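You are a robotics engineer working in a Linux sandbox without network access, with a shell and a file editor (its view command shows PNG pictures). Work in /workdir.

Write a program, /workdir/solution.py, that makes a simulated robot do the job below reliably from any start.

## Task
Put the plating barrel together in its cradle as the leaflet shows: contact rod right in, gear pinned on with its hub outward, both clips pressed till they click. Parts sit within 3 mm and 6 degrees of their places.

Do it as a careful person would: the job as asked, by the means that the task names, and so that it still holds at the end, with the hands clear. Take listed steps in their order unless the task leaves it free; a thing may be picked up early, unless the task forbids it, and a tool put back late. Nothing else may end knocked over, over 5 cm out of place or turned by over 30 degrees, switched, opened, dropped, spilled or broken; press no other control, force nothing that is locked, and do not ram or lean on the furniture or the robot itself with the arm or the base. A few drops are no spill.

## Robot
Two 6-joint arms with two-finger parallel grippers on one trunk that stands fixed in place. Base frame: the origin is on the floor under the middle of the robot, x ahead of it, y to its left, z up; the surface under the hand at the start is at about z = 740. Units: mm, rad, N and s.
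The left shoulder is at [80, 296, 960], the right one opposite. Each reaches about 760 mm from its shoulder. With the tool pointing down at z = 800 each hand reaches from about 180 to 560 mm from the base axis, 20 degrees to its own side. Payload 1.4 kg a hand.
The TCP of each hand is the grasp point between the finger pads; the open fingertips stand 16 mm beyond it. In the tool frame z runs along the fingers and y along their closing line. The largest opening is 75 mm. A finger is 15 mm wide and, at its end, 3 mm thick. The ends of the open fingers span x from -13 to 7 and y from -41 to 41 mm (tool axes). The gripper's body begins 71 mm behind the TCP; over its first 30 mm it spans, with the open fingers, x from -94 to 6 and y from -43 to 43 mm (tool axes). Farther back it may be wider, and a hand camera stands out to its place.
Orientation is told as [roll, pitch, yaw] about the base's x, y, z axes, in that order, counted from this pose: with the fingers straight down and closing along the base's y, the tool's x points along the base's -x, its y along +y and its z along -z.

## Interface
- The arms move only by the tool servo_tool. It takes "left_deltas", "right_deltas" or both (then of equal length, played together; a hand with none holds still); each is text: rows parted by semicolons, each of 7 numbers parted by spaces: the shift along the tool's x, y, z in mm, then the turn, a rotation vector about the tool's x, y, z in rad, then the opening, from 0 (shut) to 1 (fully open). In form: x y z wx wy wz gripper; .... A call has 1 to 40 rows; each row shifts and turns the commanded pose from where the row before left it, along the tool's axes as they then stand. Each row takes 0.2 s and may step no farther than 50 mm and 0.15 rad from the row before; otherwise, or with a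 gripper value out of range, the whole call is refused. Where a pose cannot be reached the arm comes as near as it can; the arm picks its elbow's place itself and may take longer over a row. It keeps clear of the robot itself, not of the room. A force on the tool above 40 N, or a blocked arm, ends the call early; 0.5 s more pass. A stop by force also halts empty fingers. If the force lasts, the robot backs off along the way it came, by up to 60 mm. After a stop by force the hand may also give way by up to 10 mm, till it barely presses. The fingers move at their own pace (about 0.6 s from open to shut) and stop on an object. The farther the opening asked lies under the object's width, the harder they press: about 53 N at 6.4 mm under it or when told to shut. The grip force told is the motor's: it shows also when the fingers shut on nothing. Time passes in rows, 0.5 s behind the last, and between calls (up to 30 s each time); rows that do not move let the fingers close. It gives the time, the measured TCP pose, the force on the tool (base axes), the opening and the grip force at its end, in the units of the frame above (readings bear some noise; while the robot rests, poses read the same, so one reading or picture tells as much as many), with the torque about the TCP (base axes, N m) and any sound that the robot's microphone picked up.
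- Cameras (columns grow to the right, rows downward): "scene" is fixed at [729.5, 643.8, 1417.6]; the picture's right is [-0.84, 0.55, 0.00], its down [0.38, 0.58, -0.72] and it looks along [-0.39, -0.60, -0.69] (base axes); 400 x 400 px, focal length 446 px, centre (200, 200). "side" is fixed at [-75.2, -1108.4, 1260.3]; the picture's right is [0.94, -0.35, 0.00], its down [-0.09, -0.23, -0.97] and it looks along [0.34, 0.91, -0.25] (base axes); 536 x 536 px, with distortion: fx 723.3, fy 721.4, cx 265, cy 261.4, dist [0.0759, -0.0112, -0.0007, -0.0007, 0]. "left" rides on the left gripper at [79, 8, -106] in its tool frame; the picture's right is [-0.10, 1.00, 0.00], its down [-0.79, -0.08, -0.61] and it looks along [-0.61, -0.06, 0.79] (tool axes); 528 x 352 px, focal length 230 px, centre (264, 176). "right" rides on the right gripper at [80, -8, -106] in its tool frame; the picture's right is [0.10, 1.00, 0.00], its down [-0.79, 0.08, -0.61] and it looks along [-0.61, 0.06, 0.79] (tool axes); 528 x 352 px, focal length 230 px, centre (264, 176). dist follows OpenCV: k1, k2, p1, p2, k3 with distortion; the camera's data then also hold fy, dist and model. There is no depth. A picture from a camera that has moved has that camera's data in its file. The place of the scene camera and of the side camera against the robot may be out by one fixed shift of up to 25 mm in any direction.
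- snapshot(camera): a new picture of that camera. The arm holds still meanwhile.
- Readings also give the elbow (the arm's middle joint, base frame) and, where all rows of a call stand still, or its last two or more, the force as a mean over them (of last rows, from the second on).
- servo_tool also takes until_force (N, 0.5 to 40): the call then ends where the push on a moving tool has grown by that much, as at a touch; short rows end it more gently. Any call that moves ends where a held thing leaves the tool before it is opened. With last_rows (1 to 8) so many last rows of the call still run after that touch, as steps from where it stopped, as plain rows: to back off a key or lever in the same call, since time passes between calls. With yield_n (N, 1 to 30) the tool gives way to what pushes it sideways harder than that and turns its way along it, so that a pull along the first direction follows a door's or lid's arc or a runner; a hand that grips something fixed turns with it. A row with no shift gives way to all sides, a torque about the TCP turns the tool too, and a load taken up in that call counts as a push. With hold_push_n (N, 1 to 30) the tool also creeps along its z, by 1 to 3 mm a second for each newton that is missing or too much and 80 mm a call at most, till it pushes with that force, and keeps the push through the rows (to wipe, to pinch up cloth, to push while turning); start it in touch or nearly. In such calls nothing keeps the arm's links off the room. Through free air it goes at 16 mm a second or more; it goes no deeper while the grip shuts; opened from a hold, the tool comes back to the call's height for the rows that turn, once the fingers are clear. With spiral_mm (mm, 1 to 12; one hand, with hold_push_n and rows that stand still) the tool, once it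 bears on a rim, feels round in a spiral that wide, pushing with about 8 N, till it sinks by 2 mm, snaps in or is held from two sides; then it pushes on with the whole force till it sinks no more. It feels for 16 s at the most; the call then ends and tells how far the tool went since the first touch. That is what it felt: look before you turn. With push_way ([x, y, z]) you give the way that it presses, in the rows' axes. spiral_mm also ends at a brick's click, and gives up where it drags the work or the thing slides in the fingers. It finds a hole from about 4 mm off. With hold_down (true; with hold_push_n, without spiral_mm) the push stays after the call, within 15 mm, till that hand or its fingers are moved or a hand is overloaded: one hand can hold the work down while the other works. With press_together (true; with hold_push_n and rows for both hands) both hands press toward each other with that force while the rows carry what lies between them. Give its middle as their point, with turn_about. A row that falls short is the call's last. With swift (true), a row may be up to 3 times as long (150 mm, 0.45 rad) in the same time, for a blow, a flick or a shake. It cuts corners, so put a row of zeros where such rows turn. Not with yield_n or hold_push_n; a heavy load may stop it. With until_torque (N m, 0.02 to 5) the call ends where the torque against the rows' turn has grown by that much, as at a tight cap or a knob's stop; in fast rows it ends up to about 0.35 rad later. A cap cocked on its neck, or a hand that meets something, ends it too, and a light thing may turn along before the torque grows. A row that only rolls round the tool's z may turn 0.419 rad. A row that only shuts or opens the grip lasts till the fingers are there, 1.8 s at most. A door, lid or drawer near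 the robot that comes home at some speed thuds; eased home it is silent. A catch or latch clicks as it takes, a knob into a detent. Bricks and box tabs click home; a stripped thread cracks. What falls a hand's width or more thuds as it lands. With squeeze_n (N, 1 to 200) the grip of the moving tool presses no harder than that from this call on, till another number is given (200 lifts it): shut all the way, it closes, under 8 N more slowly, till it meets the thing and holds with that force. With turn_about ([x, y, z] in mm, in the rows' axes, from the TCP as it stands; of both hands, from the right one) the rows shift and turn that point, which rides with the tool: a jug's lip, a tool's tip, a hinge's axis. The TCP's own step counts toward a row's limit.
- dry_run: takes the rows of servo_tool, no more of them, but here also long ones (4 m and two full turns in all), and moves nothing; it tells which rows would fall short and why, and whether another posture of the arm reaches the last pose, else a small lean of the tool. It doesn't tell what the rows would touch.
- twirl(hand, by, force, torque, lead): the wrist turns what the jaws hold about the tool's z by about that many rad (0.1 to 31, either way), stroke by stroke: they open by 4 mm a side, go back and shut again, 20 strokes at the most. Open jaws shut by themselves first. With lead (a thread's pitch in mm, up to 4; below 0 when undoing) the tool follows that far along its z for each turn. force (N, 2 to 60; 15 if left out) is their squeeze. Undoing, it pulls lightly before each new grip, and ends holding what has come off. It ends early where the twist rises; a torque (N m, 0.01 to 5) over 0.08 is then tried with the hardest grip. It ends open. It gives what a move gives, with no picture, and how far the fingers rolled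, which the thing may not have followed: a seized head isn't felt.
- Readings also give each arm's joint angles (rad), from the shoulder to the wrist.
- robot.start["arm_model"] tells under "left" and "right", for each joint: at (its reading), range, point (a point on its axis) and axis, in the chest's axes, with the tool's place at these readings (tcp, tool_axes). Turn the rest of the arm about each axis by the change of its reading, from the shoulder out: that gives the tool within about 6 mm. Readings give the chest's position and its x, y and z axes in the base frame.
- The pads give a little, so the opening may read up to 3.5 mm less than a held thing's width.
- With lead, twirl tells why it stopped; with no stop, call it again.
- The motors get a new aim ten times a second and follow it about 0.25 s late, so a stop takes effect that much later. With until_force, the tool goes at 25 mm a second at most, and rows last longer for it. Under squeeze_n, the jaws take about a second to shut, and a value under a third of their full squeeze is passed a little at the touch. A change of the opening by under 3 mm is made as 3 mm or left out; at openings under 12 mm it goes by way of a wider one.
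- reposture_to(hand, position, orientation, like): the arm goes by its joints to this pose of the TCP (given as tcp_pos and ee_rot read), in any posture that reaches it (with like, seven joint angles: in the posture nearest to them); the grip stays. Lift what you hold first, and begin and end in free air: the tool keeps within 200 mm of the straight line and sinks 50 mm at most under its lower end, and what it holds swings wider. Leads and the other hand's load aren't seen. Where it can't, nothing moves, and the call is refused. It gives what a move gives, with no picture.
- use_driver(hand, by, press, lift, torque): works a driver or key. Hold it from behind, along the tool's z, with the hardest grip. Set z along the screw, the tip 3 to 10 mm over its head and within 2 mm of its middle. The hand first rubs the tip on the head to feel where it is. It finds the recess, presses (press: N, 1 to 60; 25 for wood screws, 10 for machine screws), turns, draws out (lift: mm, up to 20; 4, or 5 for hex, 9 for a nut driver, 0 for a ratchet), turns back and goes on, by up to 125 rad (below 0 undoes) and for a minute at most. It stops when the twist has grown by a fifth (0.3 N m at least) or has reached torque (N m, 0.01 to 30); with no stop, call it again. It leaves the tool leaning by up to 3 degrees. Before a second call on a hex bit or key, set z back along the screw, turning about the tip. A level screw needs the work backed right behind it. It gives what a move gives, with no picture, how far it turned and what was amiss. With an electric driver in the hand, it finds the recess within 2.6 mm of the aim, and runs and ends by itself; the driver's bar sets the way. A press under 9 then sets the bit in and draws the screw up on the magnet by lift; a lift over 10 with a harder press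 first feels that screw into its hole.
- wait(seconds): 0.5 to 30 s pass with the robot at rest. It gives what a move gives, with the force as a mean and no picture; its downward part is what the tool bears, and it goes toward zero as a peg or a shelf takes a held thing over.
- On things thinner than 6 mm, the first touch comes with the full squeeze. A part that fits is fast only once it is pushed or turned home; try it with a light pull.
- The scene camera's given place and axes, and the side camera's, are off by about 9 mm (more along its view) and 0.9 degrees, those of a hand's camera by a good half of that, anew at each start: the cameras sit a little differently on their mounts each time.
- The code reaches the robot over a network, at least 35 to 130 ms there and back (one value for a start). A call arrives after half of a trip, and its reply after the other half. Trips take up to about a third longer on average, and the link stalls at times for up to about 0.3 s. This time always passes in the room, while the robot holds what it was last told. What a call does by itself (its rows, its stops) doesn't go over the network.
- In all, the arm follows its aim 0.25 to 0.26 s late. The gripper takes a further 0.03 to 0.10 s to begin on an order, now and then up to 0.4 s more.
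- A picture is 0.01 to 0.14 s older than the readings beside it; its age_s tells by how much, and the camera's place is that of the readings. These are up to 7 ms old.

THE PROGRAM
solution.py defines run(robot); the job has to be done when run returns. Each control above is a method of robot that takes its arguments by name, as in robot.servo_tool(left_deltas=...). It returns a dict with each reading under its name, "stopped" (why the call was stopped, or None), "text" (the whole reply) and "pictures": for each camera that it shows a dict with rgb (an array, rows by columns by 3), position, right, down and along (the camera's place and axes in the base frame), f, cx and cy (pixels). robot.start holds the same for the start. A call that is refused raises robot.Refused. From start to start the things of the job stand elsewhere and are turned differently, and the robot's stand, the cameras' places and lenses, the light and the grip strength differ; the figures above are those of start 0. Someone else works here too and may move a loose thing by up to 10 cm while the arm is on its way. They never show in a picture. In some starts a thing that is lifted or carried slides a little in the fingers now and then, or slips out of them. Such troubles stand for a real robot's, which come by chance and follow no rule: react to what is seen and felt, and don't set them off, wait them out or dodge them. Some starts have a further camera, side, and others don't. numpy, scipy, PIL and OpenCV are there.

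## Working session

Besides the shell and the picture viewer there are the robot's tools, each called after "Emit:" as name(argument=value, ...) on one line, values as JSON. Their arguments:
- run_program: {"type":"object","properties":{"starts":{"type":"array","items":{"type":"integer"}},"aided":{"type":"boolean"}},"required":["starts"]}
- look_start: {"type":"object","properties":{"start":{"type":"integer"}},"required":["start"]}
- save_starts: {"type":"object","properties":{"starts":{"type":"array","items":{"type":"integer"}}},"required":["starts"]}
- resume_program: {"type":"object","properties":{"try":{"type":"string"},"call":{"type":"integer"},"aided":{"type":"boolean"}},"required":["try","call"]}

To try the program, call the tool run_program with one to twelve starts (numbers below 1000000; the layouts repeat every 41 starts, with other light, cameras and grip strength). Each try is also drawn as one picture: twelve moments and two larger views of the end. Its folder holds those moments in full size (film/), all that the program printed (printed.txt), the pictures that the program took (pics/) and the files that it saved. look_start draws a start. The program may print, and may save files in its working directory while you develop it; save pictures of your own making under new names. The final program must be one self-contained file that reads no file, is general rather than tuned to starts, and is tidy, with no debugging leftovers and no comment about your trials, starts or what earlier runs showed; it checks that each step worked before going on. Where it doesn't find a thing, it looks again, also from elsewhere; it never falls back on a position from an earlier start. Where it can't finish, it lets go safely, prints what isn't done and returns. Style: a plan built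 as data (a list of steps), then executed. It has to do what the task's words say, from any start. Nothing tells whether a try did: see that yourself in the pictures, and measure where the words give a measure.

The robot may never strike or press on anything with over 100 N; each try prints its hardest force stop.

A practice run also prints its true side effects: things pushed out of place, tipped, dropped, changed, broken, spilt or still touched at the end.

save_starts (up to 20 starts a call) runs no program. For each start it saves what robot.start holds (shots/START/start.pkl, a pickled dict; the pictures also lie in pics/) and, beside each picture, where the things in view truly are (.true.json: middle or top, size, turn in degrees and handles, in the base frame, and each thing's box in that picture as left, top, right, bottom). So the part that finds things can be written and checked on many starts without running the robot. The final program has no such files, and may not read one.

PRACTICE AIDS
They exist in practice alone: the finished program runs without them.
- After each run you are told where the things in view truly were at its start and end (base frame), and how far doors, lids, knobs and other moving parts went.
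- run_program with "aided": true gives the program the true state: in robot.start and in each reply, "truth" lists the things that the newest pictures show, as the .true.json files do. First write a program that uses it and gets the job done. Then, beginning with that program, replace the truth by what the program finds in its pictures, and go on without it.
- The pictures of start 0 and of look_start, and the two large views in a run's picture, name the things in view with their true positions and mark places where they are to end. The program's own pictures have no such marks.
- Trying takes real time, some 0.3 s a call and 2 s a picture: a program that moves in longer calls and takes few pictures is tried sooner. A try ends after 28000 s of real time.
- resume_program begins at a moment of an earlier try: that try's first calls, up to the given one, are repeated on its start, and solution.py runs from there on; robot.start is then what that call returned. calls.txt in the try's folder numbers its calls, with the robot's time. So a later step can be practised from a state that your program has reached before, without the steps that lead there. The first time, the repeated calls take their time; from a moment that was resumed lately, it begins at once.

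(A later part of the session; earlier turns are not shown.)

```bash
cd /workdir; cat src/f_sight.py src/g_look.py
```

```text
# ---------------------------------------------------------------- looking

BLURS = (2.5, 1.5, 1, 0.7, 0.5)
FAINT, FAIR = 0.1, 0.24    # marks for a part that is worth a closer look, and for one that counts as seen


class Sight:
    """A picture of a hand camera, with the posture in which it was taken.

    Covers are what blocks the camera's sight: (shape, view, growth) each.
    """

    def __init__(self, arm, data):
        self.arm, self.posture, self.width = arm, arm.posture, arm.width
        self.picture = Picture(data)
        self.gripper = gripper_shape(arm.side, arm.width)
        self.drum = None

    @property
    def camera(self):
        return self.arm.frames(self.posture)[-1] @ self.arm.mount

    def covers(self, things=(), grow=1.0):
        """The hand and other things, (shape, pose) each."""
        back = inv(self.camera)
        return [(self.gripper, inv(self.arm.mount), 1.5)] + [(shape, back @ pose, grow) for shape, pose in things]

    def shows(self, points, covers):
        return self.picture.open_to(put(inv(self.camera), points), covers)

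    def distance(self, point):
        return np.linalg.norm(point - self.camera[:3, 3])

    def on_level(self, pixels, height):
        """Where the pixels' rays come down to this height."""
        camera = self.camera
        rays = self.picture.rays(pixels) @ camera[:3, :3].T
        return camera[:3, 3] + rays * ((height - camera[2, 3]) / np.minimum(rays[:, 2:], -1e-3))

    def fit(self, shape, pose, covers, prior, reach, blurs=BLURS, rate=None):
        """Fit a shape that may lie up to reach mm from the pose. The fit's pose is a view."""
        view = inv(self.camera) @ pose
        guesses = [view]
        if reach:
            middle = put(view, bound(np.vstack(shape.hulls))[:3])
            spread = 2.5 if reach > 8 else 1.5
            step = np.linalg.norm(middle) / self.picture.focal * spread
            across = np.arange(-np.ceil(reach / step), np.ceil(reach / step) + 1) * step
            rolls = np.linspace(-1, 1, 5) * reach / 500 if reach > 8 else [0]
            x, y, z, roll = combos(across, across, (-0.35 * reach, 0, 0.35 * reach), rolls)
            moves = shift(np.c_[x, y, 0 * x] + np.outer(z, unit(middle))) @ about(middle, spin(2, roll))
            guesses += self.picture.search(shape, view, moves, covers, spread, 4)
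        return max((Fit(shape, self.picture, covers, guess, view, prior, blurs) for guess in guesses),
                   key=rate or (lambda fit: fit.quality * min(1, fit.amount / 100) ** 0.5))

    def tinted(self, kind, marks):
        """Which of a part's marks, given in the camera's frame, have their tint."""
        groups = np.split(self.picture.project(marks), len(kind.tints), -2)
        return np.concatenate([self.picture.at(self.picture.tinted(tint, self.arm.cast), pixels)
                               for tint, pixels in zip(kind.tints, groups)], -1)

    def paint(self, kind, view, covers):
        """The share of a part's marks that have its tint, and the share of them that is in sight."""
        marks = put(view, kind.marks)
        seen = self.picture.open_to(marks, covers)
        return self.tinted(kind, marks)[seen].sum() / max(1, seen.sum()), seen.mean()

    def rate(self, kind, fit, covers):
        """How sure the fit of a part is that may be largely hidden."""
        return fit.quality * min(1, 0.4 + self.paint(kind, fit.pose, covers)[0]) * min(1, fit.amount / 25)

    def judge(self, kind, pose, covers, reach=0):
        """Fit a part that rests near the pose; gives how sure that is, and the pose."""
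        prior = turned(sure(8, 8, 0.8, 0.012, 0.012, 0.15), shift(-put(pose, kind.middle)) @ pose)
        fit = self.fit(kind.shape, pose, covers, prior, reach, rate=lambda each: self.rate(kind, each, covers)
                       * (1 - 0.2 * np.tanh(gap(self.camera @ each.pose, pose)[0] / 8)))
        paint, seen = self.paint(kind, fit.pose, covers)
        return fit.quality * min(1, 0.25 + paint) * min(1, seen / 0.7) * min(1, fit.amount / 15), self.camera @ fit.pose

    def tell_apart(self, kind, pose, covers):
        """Of a part's pose and those in which it looks much the same, the one that suits the picture best."""
        def merit(mark, pose):
            _, pixels, normals, weights = self.picture.outline(kind.shape, inv(self.camera) @ pose, covers)
            return 0.3 * mark + self.picture.agreement(pixels, normals, weights, 1.5) if len(pixels) else 0

        judged = [self.judge(kind, pose @ twin, covers) for twin in [HERE, *kind.twins]]
        merits = [merit(*each) for each in judged]
        return pose if max(merits) < merits[0] + 0.01 else judged[np.argmax(merits)][1]

    def leads(self, kind, covers):
        """The pixels of patches that have the kind's tint and might be a part of it."""
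        rows, columns = np.nonzero(self.picture.tinted(kind.tints[0], self.arm.cast)[::2, ::2])
        points = self.on_level(2.0 * np.c_[columns, rows], TABLE + put(kind.rests[0], kind.anchor)[2])
        rays = points - self.camera[:3, 3]
        good = (np.linalg.norm(rays, axis=1) < 480) & (unit(rays)[:, 2] < -0.42)
        good[good] = self.shows(points[good], covers)
        rows, columns, points = rows[good], columns[good], points[good]
        mask = np.zeros(self.picture.size[::-1] // 2, np.uint8)
        mask[rows, columns] = 1
        labels = cv2.connectedComponents(cv2.dilate(mask, np.ones((3, 3), np.uint8)))[1][rows, columns]
        found = []
        for label in np.unique(labels):
            some = labels == label
            area = some.sum() * (2 * self.distance(points[some].mean(0)) / self.picture.focal) ** 2
            if some.sum() > 3 and 0.01 < area / kind.size ** 2 < 1.5:
                found.append(2.0 * np.c_[columns[some], rows[some]])
        return sorted(found, key=len, reverse=True)[:4]

    def explains(self, kind, pose, patch):
        """The share of a patch that a part in this pose would fill."""
        grain = self.distance(pose[:3, 3]) / self.picture.focal
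        back = inv(pose) @ self.camera
        return kind.shape.hides(back[:3, 3], put(back, 2000 * self.picture.rays(patch)), 2 * grain).mean()

    def recognise(self, kind, rest, patch, covers):
        """Try a part in every turn around a patch; gives the best judgement."""
        picture, back = self.picture, inv(self.camera)
        anchor = put(rest, kind.anchor)
        spot = self.on_level(patch.mean(0)[None], TABLE + anchor[2])[0]
        grain = self.distance(spot) / picture.focal
        step = max(kind.size / 40, 1.5 * grain)
        spread = 1.5 if step < 2 * grain else 2.5 if step < 3.5 * grain else 4
        across = np.arange(-np.ceil(0.27 * kind.size / step), np.ceil(0.27 * kind.size / step) + 1) * step
        slides = np.c_[tuple(combos(across, across, [0]))]
        moves = (slides @ back[:3, :3].T).astype(np.float32)[:, None]
        alike = ((rest @ kind.turns @ inv(rest))[:, 2, 2] > 0.999).sum()
        tries = []
        for yaw in np.arange(0, 2 * np.pi / alike, min(0.2, 2.5 * step / kind.size)):
            pose = shift(spot) @ spin(2, yaw) @ shift(-anchor) @ rest
            points, _, normals, weights = picture.outline(kind.shape, back @ pose, covers)
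            if len(points) > 10:
                paint = self.tinted(kind, put(back @ pose, kind.marks) + moves).mean(1)
                likely = np.argsort(-paint)[:250]
                few = slice(None, None, 1 + len(points) // 100)
                pixels = picture.project(put(back @ pose, points[few]).astype(np.float32) + moves[likely])
                marks = picture.agreement(pixels, normals[few], weights[few], spread) * (0.25 + paint[likely])
                tries.append((marks.max(), shift(slides[likely[marks.argmax()]]) @ pose))
        tries.sort(key=lambda each: -each[0])
        judged = [self.judge(kind, pose, covers) for _, pose in tries[:8]]
        return max(((mark * min(1, self.explains(kind, pose, patch) / 0.9) ** 2, pose) for mark, pose in judged),
                   key=lambda each: each[0], default=(0, None))


def from_above(steepness):
    return lambda directions: -np.abs(directions[:, 2] - steepness)


class Looker(Mover):
    """Finds the drum, by it the errors of the arms and of their cameras, and then the loose parts."""

    def __init__(self, robot):
        super().__init__(robot)
        self.sights = [Sight(arm, robot.start["pictures"][hand]) for hand, arm in self.arms.items()]
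        self.drum, self.hints = None, []
        unknown = blocks(((200, 1200), (-900, 900), (TABLE, TABLE + 130)))
        unknown.solid([(x, y, z) for x, z in ((510, TABLE), (1200, TABLE), (1200, 1660)) for y in (-900, 900)])
        self.fixtures["unknown"] = (unknown, HERE)

    def snap(self, arm):
        return Sight(arm, self.robot.snapshot(camera=arm.hand)["pictures"][arm.hand])

    def in_the_way(self, but=()):
        """The things that are known well enough to count as covers."""
        fixed = [each for name, each in self.fixtures.items() if name not in ("robot", "unknown", *but)]
        return fixed + [(thing.kind.shape, thing.pose) for thing in self.things
                        if thing.trust > 0.2 and thing.state != "held" and thing not in but]

    def vantages(self, arm, target, distances, margin, count=1500):
        """Free postures in which the hand's camera has the target clear of the fingers, and the camera's poses."""
        draw = self.random.uniform
        turns = (spin(2, draw(-np.pi, np.pi, count)) @ spin(0, self.random.normal(0, 0.35, count))
                 @ spin(1, draw(-0.9, 0.7, count)) @ DOWN @ arm.mount)
        rays = unit(np.c_[draw(-0.25, 0.25, count), draw(-0.42, -0.2, count), np.ones(count)])
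        turns[:, :3, 3] = target
        cameras = turns @ shift(-rays * draw(*distances, (count, 1)))
        postures, reach = arm.reach(cameras @ inv(arm.mount))
        good = (reach > 0.12) & (postures[:, 2] > -1.1)
        good[good] = self.room(arm, postures[good], 75, alone=not self.other(arm).thing) > margin
        return postures[good], cameras[good]

    def take(self, arm):
        """Make way for this arm, unless the other is at work."""
        if not self.other(arm).thing:
            self.park(self.other(arm))

    def look_at(self, target, distances, liking, but=()):
        """Take a picture of the target with a free hand; liking rates the directions from the target to the camera."""
        blockers, choices = self.in_the_way(but), []
        blockers += [(gripper_shape(arm.side, arm.width), arm.tool()) for arm in self.arms.values() if arm.thing]
        for arm in [arm for arm in self.arms.values() if not arm.thing]:
            postures, cameras = self.vantages(arm, target, distances, 24)
            merits = (liking(unit(cameras[:, :3, 3] - target)) + self.random.normal(0, 0.04, len(cameras))
                      - 0.06 * np.abs(postures - arm.posture).max(1) + 0.1 * arm.side * np.tanh((target[1] - self.drum[1, 3]) / 100))
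            choices += [(merits[k], arm, postures[k], cameras[k, :3, 3]) for k in np.argsort(-merits)[:60]]
        unblocked = ((arm, posture) for _, arm, posture, eye in sorted(choices, key=lambda choice: -choice[0])
                     if not any(shape.hides(put(inv(pose), eye), put(inv(pose), target[None]))[0] for shape, pose in blockers))
        for arm, posture in itertools.islice(unblocked, 3):
            self.take(arm)
            arm.opening = 75
            with suppress(NoWay):
                self.travel(arm, posture)
                return self.snap(arm)
        return self.look_at(target, 1.3 * np.array(distances), liking, but) if distances[0] < 250 else None

    # ---- the drum and the arms' errors

    def seat_camera(self, arm):
        """Where the camera sits on the hand, from the fingers in its pictures."""
        pictures = [s.picture for s in self.sights if s.arm is arm and s.width > 74]
        edges = gripper_shape(arm.side, 75)
        edges.solids = []
        nominal = inv(nominal_mount(arm.side))
        moves = shift(*combos(np.arange(-12, 12.1, 1.5), np.arange(-12, 12.1, 1.5), np.arange(-21, 22, 3)))
        guesses = [inv(arm.mount)] + pictures[-1].search(edges, nominal, moves, keep=2)
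        fits = [Fit(edges, pictures, (), guess, nominal, sure(8, 8, 8, 0.008, 0.008, 0.008), BLURS) for guess in guesses]
        arm.mount = inv(max(fits, key=lambda fit: fit.quality).pose)

    def spot_drum(self, sight, places, reach):
        prior = sure(*[reach] * 3, *[reach / 600] * 3)
        fit = max((sight.fit(DRUM, place, sight.covers(), prior, reach, (4, *BLURS)) for place in places),
                  key=lambda fit: fit.quality * min(1, fit.amount / 100))
        if fit.quality > 0.37 and fit.amount > 100:
            sight.drum = fit
        return sight.drum

    def calibrate(self):
        """The drum's place and the arms' errors that best explain all sights of the drum."""
        groups = []
        for arm in self.arms.values():
            seen = [s for s in self.sights if s.arm is arm and s.drum]
            spread = [np.linalg.inv(s.drum.information + sure(*[9] * 3, *[0.05] * 3))
                      + np.diag(np.square([0.4] * 3 + [0.002] * 3)) for s in seen]
            groups.append((arm, np.array([s.posture for s in seen]), np.array([s.drum.pose for s in seen]), spread))

        def unpack(x):
            return shift(x[36], x[37], TABLE + 68) @ spin(2, x[38]), x[:36].reshape(2, 18) * Arm.DOUBT

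        def misses(x):
            drum, errors = unpack(x)
            out = [x[:36]]
            for (arm, postures, views, spread), e in zip(groups, errors):
                if len(views):
                    miss = untwist(inv(arm.frames(postures, e)[-1] @ arm.mount @ views) @ drum)
                    out.append(np.linalg.solve(np.linalg.cholesky(spread), miss[..., None]).ravel())
            return np.concatenate(out)

        guess = np.r_[np.concatenate([arm.errors / Arm.DOUBT for arm in self.arms.values()]), self.drum[:2, 3], 0]
        self.drum, errors = unpack(least_squares(misses, guess, loss="soft_l1", f_scale=2.5, x_scale="jac").x)
        for arm, e in zip(self.arms.values(), errors):
            arm.errors = e
        self.fixtures.update(drum=(DRUM, self.drum), jig=(JIG, self.drum))

    def find_drum(self):
        middle = (490, 50, TABLE + 68)
        places = shift(*combos((-95, 0, 95), (-100, 0, 100), [0])) @ shift(middle)
        for attempt in range(6):
            arm = self.arms[HANDS[attempt % 2]]
            postures, cameras = self.vantages(arm, middle, (340, 400), 40)
            steep = unit(cameras[:, :3, 3] - middle)[:, 2]
            self.take(arm)
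            self.travel(arm, postures[np.argmax(steep - 0.15 * np.abs(postures - arm.posture).max(1))], 40)
            sight = self.snap(arm)
            self.sights.append(sight)
            self.seat_camera(arm)
            if self.spot_drum(sight, places, 60):
                self.drum = sight.camera @ sight.drum.pose
                self.calibrate()
                unknown = blocks(((-300, 600), (-900, 900), (-68, 22)))
                unknown.solid([(x, y, z) for x, z in ((130, -68), (325, 200), (600, 200), (600, -68)) for y in (-330, 330)])
                self.fixtures["unknown"] = (unknown, self.drum)
                return
        raise Trouble("the drum was not found")

    def learn_arm(self, arm, wanted=7):
        """Look at the drum in very different postures."""
        self.take(arm)
        for attempt in range(wanted + 5):
            seen = [s.posture for s in self.sights if s.arm is arm and s.drum]
            if len(seen) >= wanted:
                break
            margin = 25 if len(seen) > 2 else 45
            postures, _ = self.vantages(arm, self.drum[:3, 3], (210, 330), margin)
            novelty = np.linalg.norm((postures[:, None] - np.array(seen or [arm.posture])) * [3, 2, 2, 1, 1.5, 0.7], axis=2)
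            effort = np.abs(postures - arm.posture).max(1)
            self.travel(arm, postures[np.argmax(np.minimum(novelty.min(1), 2.2) * bool(seen) - 0.35 * effort)], margin)
            self.sights.append(self.snap(arm))
            if not seen:
                self.seat_camera(arm)
            if self.spot_drum(self.sights[-1], [self.drum], 20 if len(seen) > 2 else 45):
                self.calibrate()
        if len(seen) < 4:
            raise Trouble(f"the {arm.hand} camera did not show the drum")
        self.seat_camera(arm)
        self.calibrate()
        self.learn_cast(arm)

    def learn_cast(self, arm):
        """The chroma that this camera gives to the lit parts of the drum."""
        points, samples = put(self.drum, np.c_[tuple(combos(range(-21, 22, 7), range(-66, 67, 6), (0, 20, 45)))]), []
        for sight in self.sights:
            if sight.arm is arm and sight.drum:
                pixels = sight.picture.project(put(inv(sight.camera), points[sight.shows(points, sight.covers())]))
                light = sight.picture.at(sight.picture.rgb, pixels).max(1)
                samples.append(sight.picture.at(sight.picture.chroma, pixels)[(light > np.median(light)) & (light < 245)])
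        arm.cast = np.median(np.vstack(samples), 0)

    def find_leaflet(self):
        """The leaflet is only an obstacle. Without a clear sight of it, all the room behind the drum counts as one."""
        x, y, yaw = combos(np.arange(125, 200, 4), np.arange(-130, 131, 5), np.arange(-5, 6) * DEG)
        poses, marks, total = self.drum @ shift(x, y, -68) @ spin(2, yaw), 0, 0
        for sight in self.sights:
            back = inv(sight.camera)
            points, _, normals, weights = sight.picture.outline(LEAFLET, back @ poses[len(poses) // 2],
                                                                sight.covers(self.in_the_way()))
            if len(points) > 10:
                marks += weights.sum() * sight.picture.agreement(sight.picture.project(put(back @ poses, points)),
                                                                 normals, weights, 2.5)
                total += weights.sum()
        if np.max(marks) > 0.3 * total:
            self.fixtures["leaflet"] = (LEAFLET, poses[np.argmax(marks)])
        else:
            behind = Shape(8.0)
            behind.solid(put(poses[np.abs(x - 145) < 2], np.vstack(LEAFLET.hulls)).reshape(-1, 3).round())
            self.fixtures["leaflet"] = (behind, HERE)

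    # ---- the loose parts

    def on_table(self, point):
        x, y, _ = put(inv(self.drum), point)
        return -200 < x < 400 and -560 < y < 340

    def scan(self, sight, kinds):
        """Bring the places of the loose parts of these kinds up to date from one picture."""
        for kind in kinds:
            things = [thing for thing in self.things if thing.kind is kind and thing.state == "loose"]
            covers = sight.covers(self.in_the_way(things), 2.0) if things else None
            for thing in things:
                if thing.pose is not None and sight.distance(thing.middle) < 330:
                    mark, pose = sight.judge(kind, thing.pose, covers, 5)
                    if mark > FAIR:
                        self.note(thing, sight, mark, pose)
                    elif sight.shows(put(thing.pose, kind.marks), covers).mean() > 0.8:
                        thing.trust *= 0.4
            for patch in sight.leads(kind, covers) if things else ():
                place = sight.on_level(patch, TABLE + 10).mean(0)
                known = any(thing.sight is sight and sight.explains(kind, thing.pose, patch) > 0.6 for thing in things)
                if known and sight.distance(place) > 250 or not self.on_table(place):
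                    continue
                mark, pose = sight.recognise(kind, kind.rests[0], patch, covers)
                for rest in kind.rests[1:] if any(thing.upset for thing in things) else ():
                    other, lying = sight.recognise(kind, rest, patch, covers)
                    if other > 1.15 * mark:
                        mark, pose = other / 1.1, lying
                if mark > FAIR:
                    near = [thing for thing in things if thing.pose is not None
                            and np.linalg.norm(thing.middle - put(pose, kind.middle)) < 0.45 * kind.size]
                    self.note(min(near or things, key=lambda thing: thing.trust), sight, mark, pose, True)
                elif mark > FAINT and not known:
                    self.hints.append((mark, kind, place))

    def note(self, thing, sight, mark, pose, rival=False):
        trust = mark * min(1, 240 / sight.distance(pose[:3, 3])) ** 0.5
        if trust > thing.trust * (1 if rival or thing.sight is sight else 0.85):
            thing.pose, thing.trust, thing.sight = pose, trust, sight
            kind = thing.kind
            if kind.holder and abs(pose[2, 3] - TABLE - kind.rests[0][2, 3]) < 3.5 and not thing.moved:
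                self.fixtures[kind.name + " holder"] = (kind.holder, pose)

    def search(self, missing, near=None, looks=16):
        """Look over the table, first around the place given and by turns at hints, while missing() lists any kinds."""
        spots = put(self.drum, np.c_[tuple(combos(range(-165, 300, 25), range(-480, 320, 25), [-58]))])
        centre, width = (put(self.drum, (0, -50, 0)), (170, 270)) if near is None else (near, (110, 110))
        unseen = 1 / (1 + (((spots - centre)[:, :2] / width) ** 2).sum(1)) ** 2
        unseen[clearance(spots[:, None], 0, [(*self.fixtures[name], 0) for name in ("drum", "leaflet")]) < 8] = 0
        close, visited = np.linalg.norm(spots[:, None] - spots, axis=2) < 110, []
        for look in range(looks):
            if not missing():
                break
            best = np.argmax((close @ unseen) * (unseen > 0.3 * unseen.max()))
            hints = [(mark, place) for mark, kind, place in self.hints
                     if kind in missing() and all(np.linalg.norm(place - other) > 40 for other in visited)]
            if hints and look % 2 == (near is None):
                visited.append(max(hints, key=lambda hint: hint[0])[1])
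                sight = self.look_at(visited[-1], (160, 230), from_above(0.92))
            else:
                sight = self.look_at(spots[best], (220, 300), from_above(0.95))
                unseen[close[best]] *= 0.8 if sight else 0.2
            if sight:
                self.scan(sight, KINDS)
                rays = spots - sight.camera[:3, 3]
                plain = (np.linalg.norm(rays, axis=1) < 380) & (unit(rays)[:, 2] < -0.6)
                unseen[plain & sight.shows(spots, sight.covers(self.in_the_way(), 6))] *= 0.12
        self.hints.clear()

    def survey(self):
        self.find_drum()
        for arm in self.arms.values():
            self.learn_arm(arm)
        self.find_leaflet()
        self.sights.clear()
        self.search(lambda: [thing.kind for thing in self.things if thing.trust < FAIR], looks=10)
        del self.fixtures["unknown"]

    def locate(self, kind):
        """A loose part of this kind, freshly seen from close by."""
        things = [thing for thing in self.things if thing.kind is kind and thing.state == "loose"]

        def likeliest():
            return max(things, key=lambda thing: thing.trust)

        def missing():
            return [kind] * int(likeliest().trust < 0.15)

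        for _ in range(6):
            if missing():
                lost = likeliest()
                lost.upset = True
                self.search(missing, None if lost.pose is None else lost.middle)
            if missing():
                break
            thing, reach = likeliest(), 120 + 0.5 * kind.size
            self.hints.clear()
            sight = self.look_at(thing.middle, (reach, reach + 50), from_above(0.75 if kind is BAFFLE else 0.92), things)
            if sight:
                for each in things:
                    each.trust = min(each.trust, FAIR)
                self.scan(sight, [kind] + [other for other in KINDS if other is not kind])
                if likeliest().sight is sight and likeliest().trust > FAIR:
                    thing = likeliest()
                    thing.pose = sight.tell_apart(kind, thing.pose, sight.covers(self.in_the_way([thing])))
                    return thing
            thing.trust *= 0.75
        raise Trouble(f"the {kind.name} was not found")
```

```bash
cd /workdir; cat src/c_arms.py src/d_shapes.py; cat dev/x4.py dev/rec.py
```

```text
# ---------------------------------------------------------------- the arms' bodies and their errors

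def finger_points():
    """Points on one finger (y counts outward from its pad), each with the room it is given."""
    rows = []
    for z, back, thick, room in ((18, -8, 2.4, 0), (12, -13, 3.3, 0), (5, -19, 4.4, 0.5), (-3, -27, 5.5, 1),
                                 (-12, -35, 6.7, 1.5), (-22, -43, 11, 2.5), (-32, -53, 15.5, 3.5),
                                 (-44, -66, 21, 5), (-56, -84, 25, 6)):
        xs = np.linspace(6, back, 2 + int((6 - back) / (10 + 2 * room)))
        rows += [(x + 1.4, y, z - 1.8, room) for x in xs for y in (room, thick)]
    return np.array(rows)


FINGER = finger_points()
PALM = np.array([(x, y, -84, 19) for x in (-80, -56, -32, -8) for y in (-29, 0, 29)]
                + [(x, y, z, 6.6) for x in (-91, 3) for y in (-40, 0, 40) for z in (-71, -98)]
                + [(-44, 0, z, 36) for z in (-115, -140, -170, -195)] + [(-82, 0, -108, 17)]
                + [(87, y, -117, 20) for y in (-7, 7)] + [(x, 0, -119, 15.5) for x in (8, 32, 56)], float)
LIMBS = {1: [(0, 0, z, 55) for z in (110, 160, 210, 264)],
         2: [(x, 0, 60, 48) for x in (0, 50, 100, 150, 200, 245)],
         3: [(0, 0, -30, 48), (62, 0, -74, 46)]}


def hand_balls(width):
    return np.vstack([PALM] + [FINGER * [1, s, 1, 1] + [0, s * width / 2, 0, 0] for s in (1, -1)])


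def gravity_loads(base, posture):
    """About how far the arm's own weight bends each joint, or takes up its play, from -1 to 1."""
    frames = chain(base, posture)
    torques = np.zeros(np.shape(posture))
    for link, middle, weight in ((1, (0, 0, 150), 12), (2, (130, 0, 50), 10), (3, (20, 0, -60), 7), (5, (0, 0, -60), 8)):
        at = frames[link][..., :3, :3] @ np.array(middle, float) + frames[link][..., :3, 3]
        for k in range(1, link + 1):
            moment = np.cross(at - frames[k][..., :3, 3], [0, 0, -weight])
            torques[..., k] += (moment * frames[k][..., :3, AXES[k]]).sum(-1) / 1000
    return np.tanh(torques / [1, 20, 12, 0.3, 0.2, 1])


class Arm:
    """One arm: what it reads, what it was told, and where that truly puts its tool."""

    DOUBT = np.array([5, 3, 3, 0.005, 0.012, 0.003] + [0.04] * 6 + [1e-5, 0.02, 0.02, 0.005, 0.006, 1e-5])

    def __init__(self, hand, start):
        self.hand = hand
        self.side = 1 if hand == "left" else -1
        axis = np.add(start["chest position"], start["arm_model"][hand]["point"][0])
        self.base = shift(axis[0], axis[1], start["chest position"][2])
        self.errors = np.zeros(18)
        self.mount = nominal_mount(self.side)
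        self.cast = np.array([0.03, 0.15])
        self.opening = 75.0
        self.thing = self.held = self.gripped = None
        self.way_out = None
        self.read(start)
        self.forget_command()
        self.park = np.array([0.45 * self.side, -0.35, -0.1, -0.95, 0, 0])

    def read(self, reply):
        self.posture = solve(self.base, read_pose(reply, self.hand))[0]
        self.width = reply[self.hand + "_gripper_width"]
        self.force = np.array(reply.get(self.hand + "_mean force", reply[self.hand + "_force"]))

    def forget_command(self):
        """told is the pose last commanded, aimed the posture meant by it, and trim the allowance for the joints' lag."""
        self.told, self.aimed, self.trim = chain(self.base, self.posture)[-1], self.posture, np.zeros(6)

    @property
    def load(self):
        """Balls that fill what the hand holds, in the tool's frame."""
        if self.thing:
            return np.c_[put(self.held, self.thing.kind.balls[:, :3]), self.thing.kind.balls[:, 3]]

    def frames(self, posture, errors=None):
        """The true frames; the errors are those of the stand, of the joints' zeros and of the joints' give."""
        e = self.errors if errors is None else errors
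        return chain(self.base @ twist(e[:6]), posture + e[6:12] + e[12:] * gravity_loads(self.base, posture))

    def tool(self):
        return self.frames(self.posture)[-1]

    def reach(self, tool):
        """The readings at which the tool truly has this pose, and their room to the joints' ends."""
        e = self.errors
        true, room = solve(self.base @ twist(e[:6]), tool)
        posture = true - e[6:12]
        posture = posture - e[12:] * gravity_loads(self.base, posture)
        return posture, np.minimum(room, np.minimum(posture - LOW, HIGH - posture).min(-1))

    def pressing(self, tool, point, force):
        """The posture to command, so that the soft joints bring just this force to bear at a point of the tool."""
        posture = self.reach(tool)[0]
        torques = [np.cross(put(tool, point) - joint[:3, 3], force) @ joint[:3, axis]
                   for joint, axis in zip(self.frames(posture), AXES)]
        return posture + torques / STIFFNESS

    def balls(self, posture, width, load=None):
        """Balls that fill the arm, the hand and its load: middles and radii."""
        frames = self.frames(posture)
        groups = [(frames[k], np.array(rows, float)) for k, rows in LIMBS.items()]
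        groups.append((frames[-1], np.vstack([hand_balls(width)] + ([] if load is None else [load]))))
        return (np.concatenate([put(M, rows[:, :3]) for M, rows in groups], -2),
                np.concatenate([rows[:, 3] for _, rows in groups]))


def clearance(middles, radii, obstacles, enough=60.0):
    """The least distance of each set of balls from obstacles: (shape, pose, growth) each."""
    if middles.size > 300000:
        pieces = [np.array_split(each, 2) for each in (middles, np.broadcast_to(radii, middles.shape[:-1]))]
        return np.concatenate([clearance(*piece, obstacles, enough) for piece in zip(*pieces)])
    points, radii = middles.reshape(-1, 3), np.broadcast_to(radii, middles.shape[:-1]).ravel()
    least = np.full(len(points), enough)
    for shape, pose, grow in obstacles:
        ball = bound(np.vstack(shape.hulls))
        near = np.flatnonzero(np.linalg.norm(points - put(pose, ball[:3]), axis=1) - radii < ball[3] + enough)
        local = put(inv(pose), points[near]).T
        distance = np.min([(planes[:, :3] @ local + planes[:, 3:]).max(0) for planes in shape.solids], 0)
        least[near] = np.minimum(least[near], distance - radii[near] - grow)
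    return least.reshape(middles.shape[:-1]).min(-1)
# ---------------------------------------------------------------- the shapes of the hand and of the parts

def gripper_shape(side, width):
    """The fingers' edges as the hand's own camera sees them, and the solids that block its sight."""
    shape = Shape(2.5)

    def on(finger, points):
        points = np.array(points, float) * [1, finger, 1] + [0, finger * width / 2, 0]
        return put(twist([1.4, 0, -1.8, 0.0073, -0.0037, 0]), points) * [1, side, 1]

    for finger in (-1, 1):
        shape.path(on(finger, [(5.1, 2.4, 15.8), (6, 6.7, -12), (6.2, 20.1, -44.5)]))
        shape.path(on(finger, [(0, 0.4, 18), (-7.9, 0.6, 18.4), (-19.3, 0.4, 4.9), (-50.2, 2.4, -29.7)]))
        waist = list(corners((6, -34.5), (0.3, 6.7), (-12,)))
        shape.solid(on(finger, waist + list(corners((6, -8), (0, 2.4), (18,)))))
        shape.solid(on(finger, waist + [(6, 25, -53), (-60, 2, -40)] + list(corners((6, -80), (3, 24), (-61,)))))
    shape.solid(on(1, corners((6.4, -45), (-36, 25), (-61.5, -74))))
    shape.solid(corners((0.7, -87), (-45, 45), (-70, -100)))
    shape.solid(corners((-8, -80), (-36, 36), (-100, -260)))
    for finger, line in ((-1, [(3.7, 26.2, -53.3), (6.1, 24, -60.2)]), (-1, [(3, 24.3, -60.8), (-40, 24.3, -60.7)]),
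                         (1, [(4.5, 23.3, -52), (4.1, 23.5, -67)]), (1, [(-3.3, 24.6, -68.1), (-38.7, 24.6, -68.2)]),
                         (1, [(6.3, -30, -63.1), (6.5, -11, -63.3)]), (1, [(2.4, -36.1, -63.7), (1.8, -35.7, -70.4)])):
        shape.path(on(finger, line))
    shape.path(on(1, [(-1.7, -20.3 - width / 2, -69.1), (-1.5, 0.7 - width / 2, -69.4)]))
    return shape


def nominal_mount(side):
    right, along = np.array([-0.0973 * side, 0.9953, 0]), np.array([-0.609, -0.0595 * side, 0.791])
    return frame(np.c_[right, np.cross(along, right), along], (79.5, 7.7 * side, -106.4))


def drum_shape():
    """Origin on the axis, in the middle of the body; the bush points along y."""
    shape = Shape(4.0)
    section = [(-23.1, -40), (23.1, -40), (46.2, 0), (25, 36.7), (25, 52), (-25, 52), (-25, 36.7), (-46.2, 0)]
    for s in (-1, 1):
        flank = [(21, -40), (23.1, -40), (46.2, 0), (25, 36.7), (21, 36.7)]
        shape.solid([(s * x, y, z) for x, z in flank for y in (-73, 73)])
        shape.solid([(x, s * y, z) for x, z in section if z < 50 for y in (65, 73)])
        shape.box((s * 21, s * 25), (-73, 73), (30, 52), 0)
        shape.box((-25, 25), (s * 65, s * 73), (30, 52), 0)
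    shape.box((-23, 23), (-73, 73), (-40, -37), 0)
    ends = [np.array([(x, y, z) for x, z in section]) for y in (-73, 73)]
    for end in ends:
        shape.path(end, shut=True)
    for k, edge in enumerate(zip(*ends)):
        shape.path(edge, 0.3 if k in (3, 6) else 1)
    shape.path([(-21, -65, 52), (21, -65, 52), (21, 65, 52), (-21, 65, 52)], shut=True)
    shape.step = 2.5
    shape.round((0, 73, 0), (0, 95, 0), (11, 11))
    shape.ring((0, 95, 0), EY, 3.5)
    shape.round((0, -73, 0), (0, -85, 0), (11, 11), (0, 0.5), 0.5)
    shape.box((-6, 6), (-119, -85), (-6, 6))
    shape.ring((0, -111.5, 6), EZ, 2.5)
    shape.box((-48, 48), (-84, 84), (-68, -42), 0)
    for y in (-1, 1):
        shape.box((-30, 30), (y * 74, y * 84), (-45, -26), 0)
        for x in (-1, 1):
            shape.box((x * 24, x * 46), (y * 40, y * 64), (-45, -16), 0)
    return shape


def baffle_shape():
    """Origin in the middle of the hole."""
    shape = Shape(3.0)
    shape.box((-20.2, 20.2), (-1.7, 1.7), (-40.4, 40.4))
    for y in (-1.7, 1.7):
        shape.ring((0, y, 0), EY, 6.45)
    return shape


def rod_shape():
    """Origin where the shaft leaves the head; the head points along y."""
    shape = Shape(3.0)
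    shape.round((0, 0, 0), (0, -131, 0), (3, 3), (0.5, 0), 0.7)
    shape.round((0, -131, 0), (0, -137, 0), (3, 1.2), (0, 1))
    shape.soft_box((-9, 9), (0, 30), (-9, 9), 2.2, 2)
    return shape


def gear_shape():
    """Origin in the middle of the flat face; the hub points along z."""
    shape = Shape(2.0)
    shape.round((0, 0, 0), (0, 0, 7.9), (28, 28), (0, 0), 0)
    shape.round((0, 0, 8), (0, 0, 18), (13, 13), (0.5, 1))
    for z in (0, 18):
        shape.path([(-6.4, -6.4, z), (6.4, -6.4, z), (6.4, 6.4, z), (-6.4, 6.4, z)], 2, True)
    for z, weight in ((8, 0.5), (0, 0.25)):
        tooth = [(25, -1.9, z), (29, -0.87, z), (29, 0.87, z), (25, 1.9, z)]
        shape.path(put(spin(2, np.arange(28) * np.pi / 14), tooth).reshape(-1, 3), weight, True)
    return shape


def pin_shape():
    """Origin where the shank leaves the head; the head points along z."""
    shape = Shape(1.5)
    shape.round((0, 0, 0), (0, 0, 19), (6.4, 6.4))
    shape.round((0, 0, 0), (0, 0, -19.3), (1.6, 1.6), (0, 0), 0.9)
    shape.round((0, 0, -19.3), (0, 0, -22.3), (1.6, 0.6), (0, 0.5), 0.9)
    return shape


RIBS = (-54.5, -35.5, 35.5, 54.5)


def door_shape():
    """Origin in the middle of the plate's underside."""
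    shape = Shape(4.0)
    shape.box((-24.8, 24.8), (-72.6, 72.6), (0.3, 4.2))
    shape.box((-5.7, 5.7), (-15.9, 15.9), (4.2, 19.5), 0.5)
    shape.box((-20, 20), (-64, 64), (-6, 0.3), 0.3)
    for y in RIBS:
        shape.box((-21.9, 21.9), (y - 1.4, y + 1.4), (4.2, 6.2), 0.8)
    return shape


def clip_shape():
    """Origin in the middle of the bridge's underside."""
    shape = Shape(2.0)
    shape.box((-28.6, 28.6), (-6.9, 6.9), (0, 3.8))
    shape.box((-7.9, 7.9), (-6.8, 6.8), (3.8, 17.4))
    leg = [(28.7, 0), (28.7, -13.4), (27.1, -13.4), (25.3, -9.9), (25.3, 0)]
    for s in (-1, 1):
        shape.prism(*([(s * x, y, z) for x, z in leg] for y in (-6.9, 6.9)))
    return shape


def blocks(*boxes):
    shape = Shape(4.0)
    for box in boxes:
        shape.box(*box, 0)
    return shape


def leaflet_shape():
    """Origin on the table, in the middle of the lower edge; the board leans back along x."""
    shape = Shape(8.0)
    face = [(0, -210, 2), (0, 210, 2), (185, 210, 265), (185, -210, 265)]
    shape.path(face, shut=True)
    shape.solid(face + list(corners((0, 200), (-210, 210), (0,))) + [(200, y, 265) for y in (-210, 210)])
    return shape
# development only: traces
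_run=run;_T0=_tm.process_time();_KN={BAFFLE:'baffle plate',ROD:'contact rod',GEAR:'drive gear',PIN:'lock pin',DOOR:'barrel door',CLIP:'door clip'}
_F=[];_Fi=Fit.__init__
def _fi(s,shape,pictures,covers,*a):
    _Fi(s,shape,pictures,covers,*a);s.shape,s.covers,s.picture=shape,covers,pictures;_F.append(s);_F[:]=[f for f in _F[-60:] if f.picture is pictures]
    if shape is not DRUM and len(getattr(pictures,'fits',range(99)))<20: pictures.fits.append(s)
Fit.__init__=_fi
def _log(s,*a):
    with open('trace.txt','a') as f: print('%3d %4.0fs'%(len(s.robot.log),s.robot.t),*a,file=f)
def _over(s,sight,tag,pick):
    L=[f for f in _F if f.picture is sight.picture and pick(f)]
    if L:
        f=L[-1];s.robot.note(tag=tag,pic=sight.n,px=sight.picture.outline(f.shape,f.pose,f.covers)[1].astype(np.float32),q=f.quality,view=f.pose);return f
def _v(x,n=1): return '['+' '.join('%.*f'%(n,a) for a in x)+']'
def _d(A,B): x=untwist(inv(A)@B);return _v(x[:3])+_v(x[3:]/DEG)
_As=Assembler
class Assembler(_As):
    def snap(s,arm):
        g=super().snap(arm);g.n=len(s.robot.log)-1;s.last=g;g.fits=g.picture.fits=[];getattr(s,'watched',[]).append(g);del getattr(s,'watched',[])[:-2]
        s.robot.note(tag='snap',pic=g.n,hand=arm.hand,posture=g.posture,width=g.width,errors=arm.errors,mount=arm.mount,cast=arm.cast,drum=s.drum,held=arm.held if arm.thing else None,
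            things=[(KINDS.index(t.kind),t.pose,t.trust,t.state) for t in s.things],fixtures={k:v[1] for k,v in s.fixtures.items()});return g
    def err(s,t):
        T=s.robot.truth
        if t.pose is None or _KN[t.kind] not in T or 'barrel drum' not in T: return ''
        if not hasattr(s,'off'): s.off=s.drum[:3,3]-(np.array(T['barrel drum'][0]['centre'])+[0,13,-6])
        return min((t.middle-s.off-np.r_[x['centre'],750][:3] for x in T[_KN[t.kind]]),key=np.linalg.norm).round(1)
    def find_leaflet(s): super().find_leaflet();s.qs=_v([g.drum.quality if g.drum else 0 for g in s.sights[2:]],2)
    def survey(s):
        super().survey();_log(s,'survey cpu %.0f'%(_tm.process_time()-_T0),'drum',_v(s.drum[:3,3]),'leaflet',s.fixtures['leaflet'][0] is LEAFLET,_v((inv(s.drum)@s.fixtures['leaflet'][1])[:2,3],0),'q',s.qs,'cast',[_v(a.cast,2) for a in s.arms.values()])
        for t in s.things: _log(s,'  ',t.kind.name,'%.2f'%t.trust,'' if t.pose is None else _v(put(inv(s.drum),t.middle),0),s.err(t))
    def locate(s,kind):
        t=super().locate(kind);_log(s,'locate',kind.name,'%.2f'%t.trust,_v(put(inv(s.drum),t.middle),0),s.err(t));_over(s,t.sight,'locate',lambda f:np.allclose(t.sight.camera@f.pose,t.pose));return t
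    def choose(s,t,step):
        c,d=super().choose(t,step);k=t.kind;T=t.pose@k.grips[c.grip]
        _log(s,'choose',c.arm.hand,'direct' if d else 'detour','merit %.1f width %.0f lean %.0f spot'%(c.merit,k.widths[c.grip],np.degrees(np.arcsin(-T[2,0]))),'cpu %.0f'%(_tm.process_time()-_T0));s.cur=t;s.was=t.pose;return c,d
    def lower(s,arm,tool,hs):
        point=s.PADS
        if not arm.thing:
            f=_over(s,s.last,'pregrasp',lambda f:np.allclose(s.last.camera@f.pose,s.cur.pose));_log(s,' pregrasp q %.2f'%(f.quality if f else 0),_d(s.was,s.cur.pose),s.err(s.cur))
        h=super().lower(arm,tool,hs);_log(s,' lower %.1f'%h,'miss',_v(s.miss(arm,tool,point)),'F',_v(arm.force,0));return h
    def grip(s,arm,o,**k): super().grip(arm,o,**k);_log(s,' grip %.0f -> %.1f'%(o,arm.width))
    def see_held(s,g):
        a=g.arm;H=a.held;r=super().see_held(g);f=_over(s,g,'held',lambda f:np.allclose(a.mount@f.pose,a.held));k=a.thing.kind;m=f.quality if f else 0
        _log(s,' held %.2f'%m,'tip',_v(put(a.held,k.tip)-put(H,k.tip)),'turn',_v(untwist(a.held@inv(H))[3:]/DEG),'w %.1f'%a.width,'' if r else 'DOUBT');return r
    def by_ribs(s,g,step,drum,held):
        D=super().by_ribs(g,step,drum,held);s.ribs='ribs %.1f'%(inv(drum)@D)[1,3];return D
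    def see_drum(s,g,step):
        s.ribs='';D,K=super().see_drum(g,step);L=[f for f in _F if f.picture is g.picture and f.shape is DRUM];f=max(L,key=lambda f:f.quality*min(1,f.amount/100)**.5);_over(s,g,'drum',lambda x:x is f)
        p=put(step.seat,step.kind.tip)-step.entry*step.way
        _log(s,' drum %.2f/%.0f'%(f.quality,f.amount),s.ribs,'mouth',_v(put(D,p)-put(s.drum,p)),_v(untwist(inv(s.drum)@D)[3:]/DEG));s.D=D;return D,K
    def true(s,c):
        T={};k=c.step.kind
        for t in s.robot.log[s.last.n][2].get('truth') or []: T.setdefault(t['name'],[]).append(t)
        if _KN[k] not in T or 'barrel drum' not in T or not c.arm.thing: return ''
        est=put(inv(c.drum)@c.arm.tool()@c.arm.held,k.middle);o=np.array(T['barrel drum'][0]['centre'])+[0,13,-6]
        return 'ERR '+_v(min((est-(np.r_[t['centre'],0][:3]-o) for t in T[_KN[k]]),key=np.linalg.norm))
    def measure(s,c):
        r=super().measure(c);_log(s,' measured',bool(r),s.true(c));return r
    def move(s,c,depth,tries=0,*a):
        n=len(s.robot.log);super().move(c,depth,tries,*a);m=s.miss(c.arm,c.tool(depth),c.point)
        t='%.0f:%.1f%s%s'%(depth,c.reached,_v(np.delete(-m,np.abs(c.way).argmax())),'F%.0f'%c.push)+('*' if s.robot.log[-1][2].get('heard') else '')
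        if hasattr(s,'rows'): s.rows.append(t)
        else: _log(s,'  move',t,'x%d'%(len(s.robot.log)-n),'aside',_v(np.zeros(3)+c.aside),'trim',_v(c.arm.trim[:3]))
    def bear(s,c,f):
        super().bear(c,f);m=s.miss(c.arm,c.tool(0),c.point);s.rows.append('f%.0f:%.1f%s%s'%(f,c.reached,_v(np.delete(-m,np.abs(c.way).argmax())),_v(c.arm.force,0))+('*' if s.robot.log[-1][2].get('heard') else ''))
    def _rows(s,name,f,*a):
        old=s.__dict__.get('rows');s.rows=[];r=None
        try: r=f(*a);return r
        finally:
            rows=s.rows;del s.rows
            if old is not None: s.rows=old
            _log(s,' '+name,r,' '.join(rows if len(rows)<14 else rows[:8]+['..']+rows[-4:]))
    def advance(s,*a): return s._rows('advance',super().advance,*a)
    def rub(s,c):
        n=len(s.robot.log);b=c.reached;r=super().rub(c);_log(s,' rub',r,'x%d'%(len(s.robot.log)-n),'%.1f -> %.1f'%(b,c.reached),'F%.0f'%c.push,_v(-s.miss(c.arm,c.tool(c.told),c.point)[:2]));return r
    def push_home(s,*a): return s._rows('push',super().push_home,*a)
    def in_line(s,c):
        r=super().in_line(c);_log(s,' in line',r,_v(put(inv(s.D)@c.arm.tool()@c.arm.held,c.step.kind.heel[0])));return r
    def rake(s,t):
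        _log(s,'rake');s.cur=t;s.was=t.pose;super().rake(t);_log(s,'raked',_v(put(inv(s.drum),t.middle),0),[(_v(a.posture,2),_v(a.force,0)) for a in s.arms.values()])
    def put_away(s,a): _log(s,'put away');super().put_away(a)
    def inspect(s,step,t):
        d=super().inspect(step,t);g=s.last;back=inv(g.camera)@s.D;L=[f for f in _F if f.picture is g.picture and f.shape is step.kind.shape]
        if L:
            f=max(L,key=lambda f:f.quality*min(1,.4+g.paint(step.kind,f.pose,f.covers)[0]));_over(s,g,'inspect',lambda x:x is f);P=inv(back)@f.pose
            tr=[(np.round(np.array(x['centre'])+getattr(s,'off',0)-s.drum[:3,3],1).tolist(),x['yaw'],x.get('tilt')) for x in s.robot.truth.get(_KN[step.kind],[]) if len(x['centre'])==3]
            _log(s,'inspect',d is not None,'q %.2f'%f.quality,_v(P[:3,3]-step.seat[:3,3]),_v(untwist(P@inv(step.seat))[3:]/DEG),tr)
        return d
    def watch(s,c):
        a=c.arm;H=a.held;s.watched=[];P=inv(c.drum)@a.tool()@H;super().watch(c);k=c.step.kind;q=[];Q=inv(c.drum)@a.tool()@a.held
        for g in s.watched:
            L=[f for f in g.fits if f.shape is k.shape];f=max(L,key=lambda f:f.quality*min(1,f.amount/100)**.5);q.append('%.2f/%.0f'%(f.quality,f.amount)+_v(unit(g.camera[:3,3]-put(a.tool()@H,k.tip))))
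            s.robot.note(tag='watch',pic=g.n,px=g.picture.outline(f.shape,f.pose,f.covers)[1].astype(np.float32),q=f.quality,view=f.pose)
        _log(s,' watch',*q,'tip',_v(put(Q,k.tip)-put(P,k.tip)),'turn',_v(untwist(Q@inv(P))[3:]/DEG),s.true(c))
    def press(s,*a): _log(s,'press');super().press(*a)
    def recover(s):
        if 'where it was' in repr(__import__('sys').exc_info()[1]): _log(s,[('%.2f/%.0f'%(f.quality,f.amount),_d(s.was,s.last.camera@f.pose)) for f in s.last.fits[:5]])
        _log(s,'TROUBLE',repr(__import__('sys').exc_info()[1]));super().recover()
    def carry_out(s,step):
        k=PLAN.index(step)
        if k>=STOP: raise Trouble('stop')
        if step in s.done: return
        _log(s,'STEP',k,step.name)
        with open('state%d.pkl'%k,'wb') as f: _P(f).dump(({a:b for a,b in s.__dict__.items() if a not in('robot','last','watched','rows')},s.robot.truth))
        super().carry_out(step)
_ID=[*KINDS,*PLAN,DRUM,JIG,LEAFLET,BAFFLE.holder,ROD.holder]
class _P(_pk.Pickler):
    def persistent_id(s,o):
        if isinstance(o,Sight): return 'none'
        if type(o) is Arm: return ('arm',o.hand,{k:v for k,v in o.__dict__.items()})
        if type(o) is Thing: return ('thing',id(o),dict(o.__dict__))
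        for i,x in enumerate(_ID):
            if o is x: return i
        if type(o) is Shape: return ('shape',dict(o.__dict__))
class _U(_pk.Unpickler):
    seen={}
    def persistent_load(s,p):
        if p=='none': return None
        if isinstance(p,int): return _ID[p]
        if p[0]=='shape': o=Shape(1);o.__dict__.update(p[1]);return o
        if p[:2] not in s.seen:
            o=s.seen[p[:2]]=Arm(p[1],s.start) if p[0]=='arm' else Thing(None);o.__dict__.update(p[2])
        return s.seen[p[:2]]
def _resume(s):
    u=_U(open(RESUME,'rb'));u.start=s.robot._first;d,s.robot.truth=u.load();s.__dict__.update(d);s.sights=[]
    for a in s.arms.values(): a.read(s.robot.start)
STOP=99;RESUME=None
def run(robot):
    R=Rec(robot)
    if RESUME:
        R._first=_pk.load(open(RESUME.rsplit('/',1)[0]+'/log.pkl','rb'))['start'];R.start={**R._first,**{k:v for k,v in robot.start.items() if k!='pictures'}};Assembler.survey=_resume
    try: _run(R)
    finally: R.save();print('t %.0f cpu %.0f MB %d'%(R.t,_tm.process_time()-_T0,__import__('resource').getrusage(0).ru_maxrss//1024))
# development only: records every call
import pickle as _pk,time as _tm
np.set_printoptions(suppress=True,precision=2,linewidth=200)
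class Rec:
    def __init__(s,robot):
        s._r=robot;s.start=robot.start;s.Refused=robot.Refused;s.log=[];s.notes=[];s.t=0;s.truth={};s._t(robot.start)
    def _t(s,r):
        names={t['name'] for t in r.get('truth') or []}
        for n in names:
            L=[t for t in r['truth'] if t['name']==n]
            if len(L)>=len(s.truth.get(n,[])): s.truth[n]=L
    def __getattr__(s,name):
        def call(**kw):
            r=getattr(s._r,name)(**kw);s.t=r.get('t',s.t);s._t(r)
            k=dict(r)
            if name!='snapshot': k.pop('pictures',None)
            s.log.append((name,kw,k));return r
        return call
    def note(s,**kw): s.notes.append(dict(n=len(s.log),**kw))
    def save(s): _pk.dump(dict(start=s.start,log=s.log,notes=s.notes),open('log.pkl','wb'))
```

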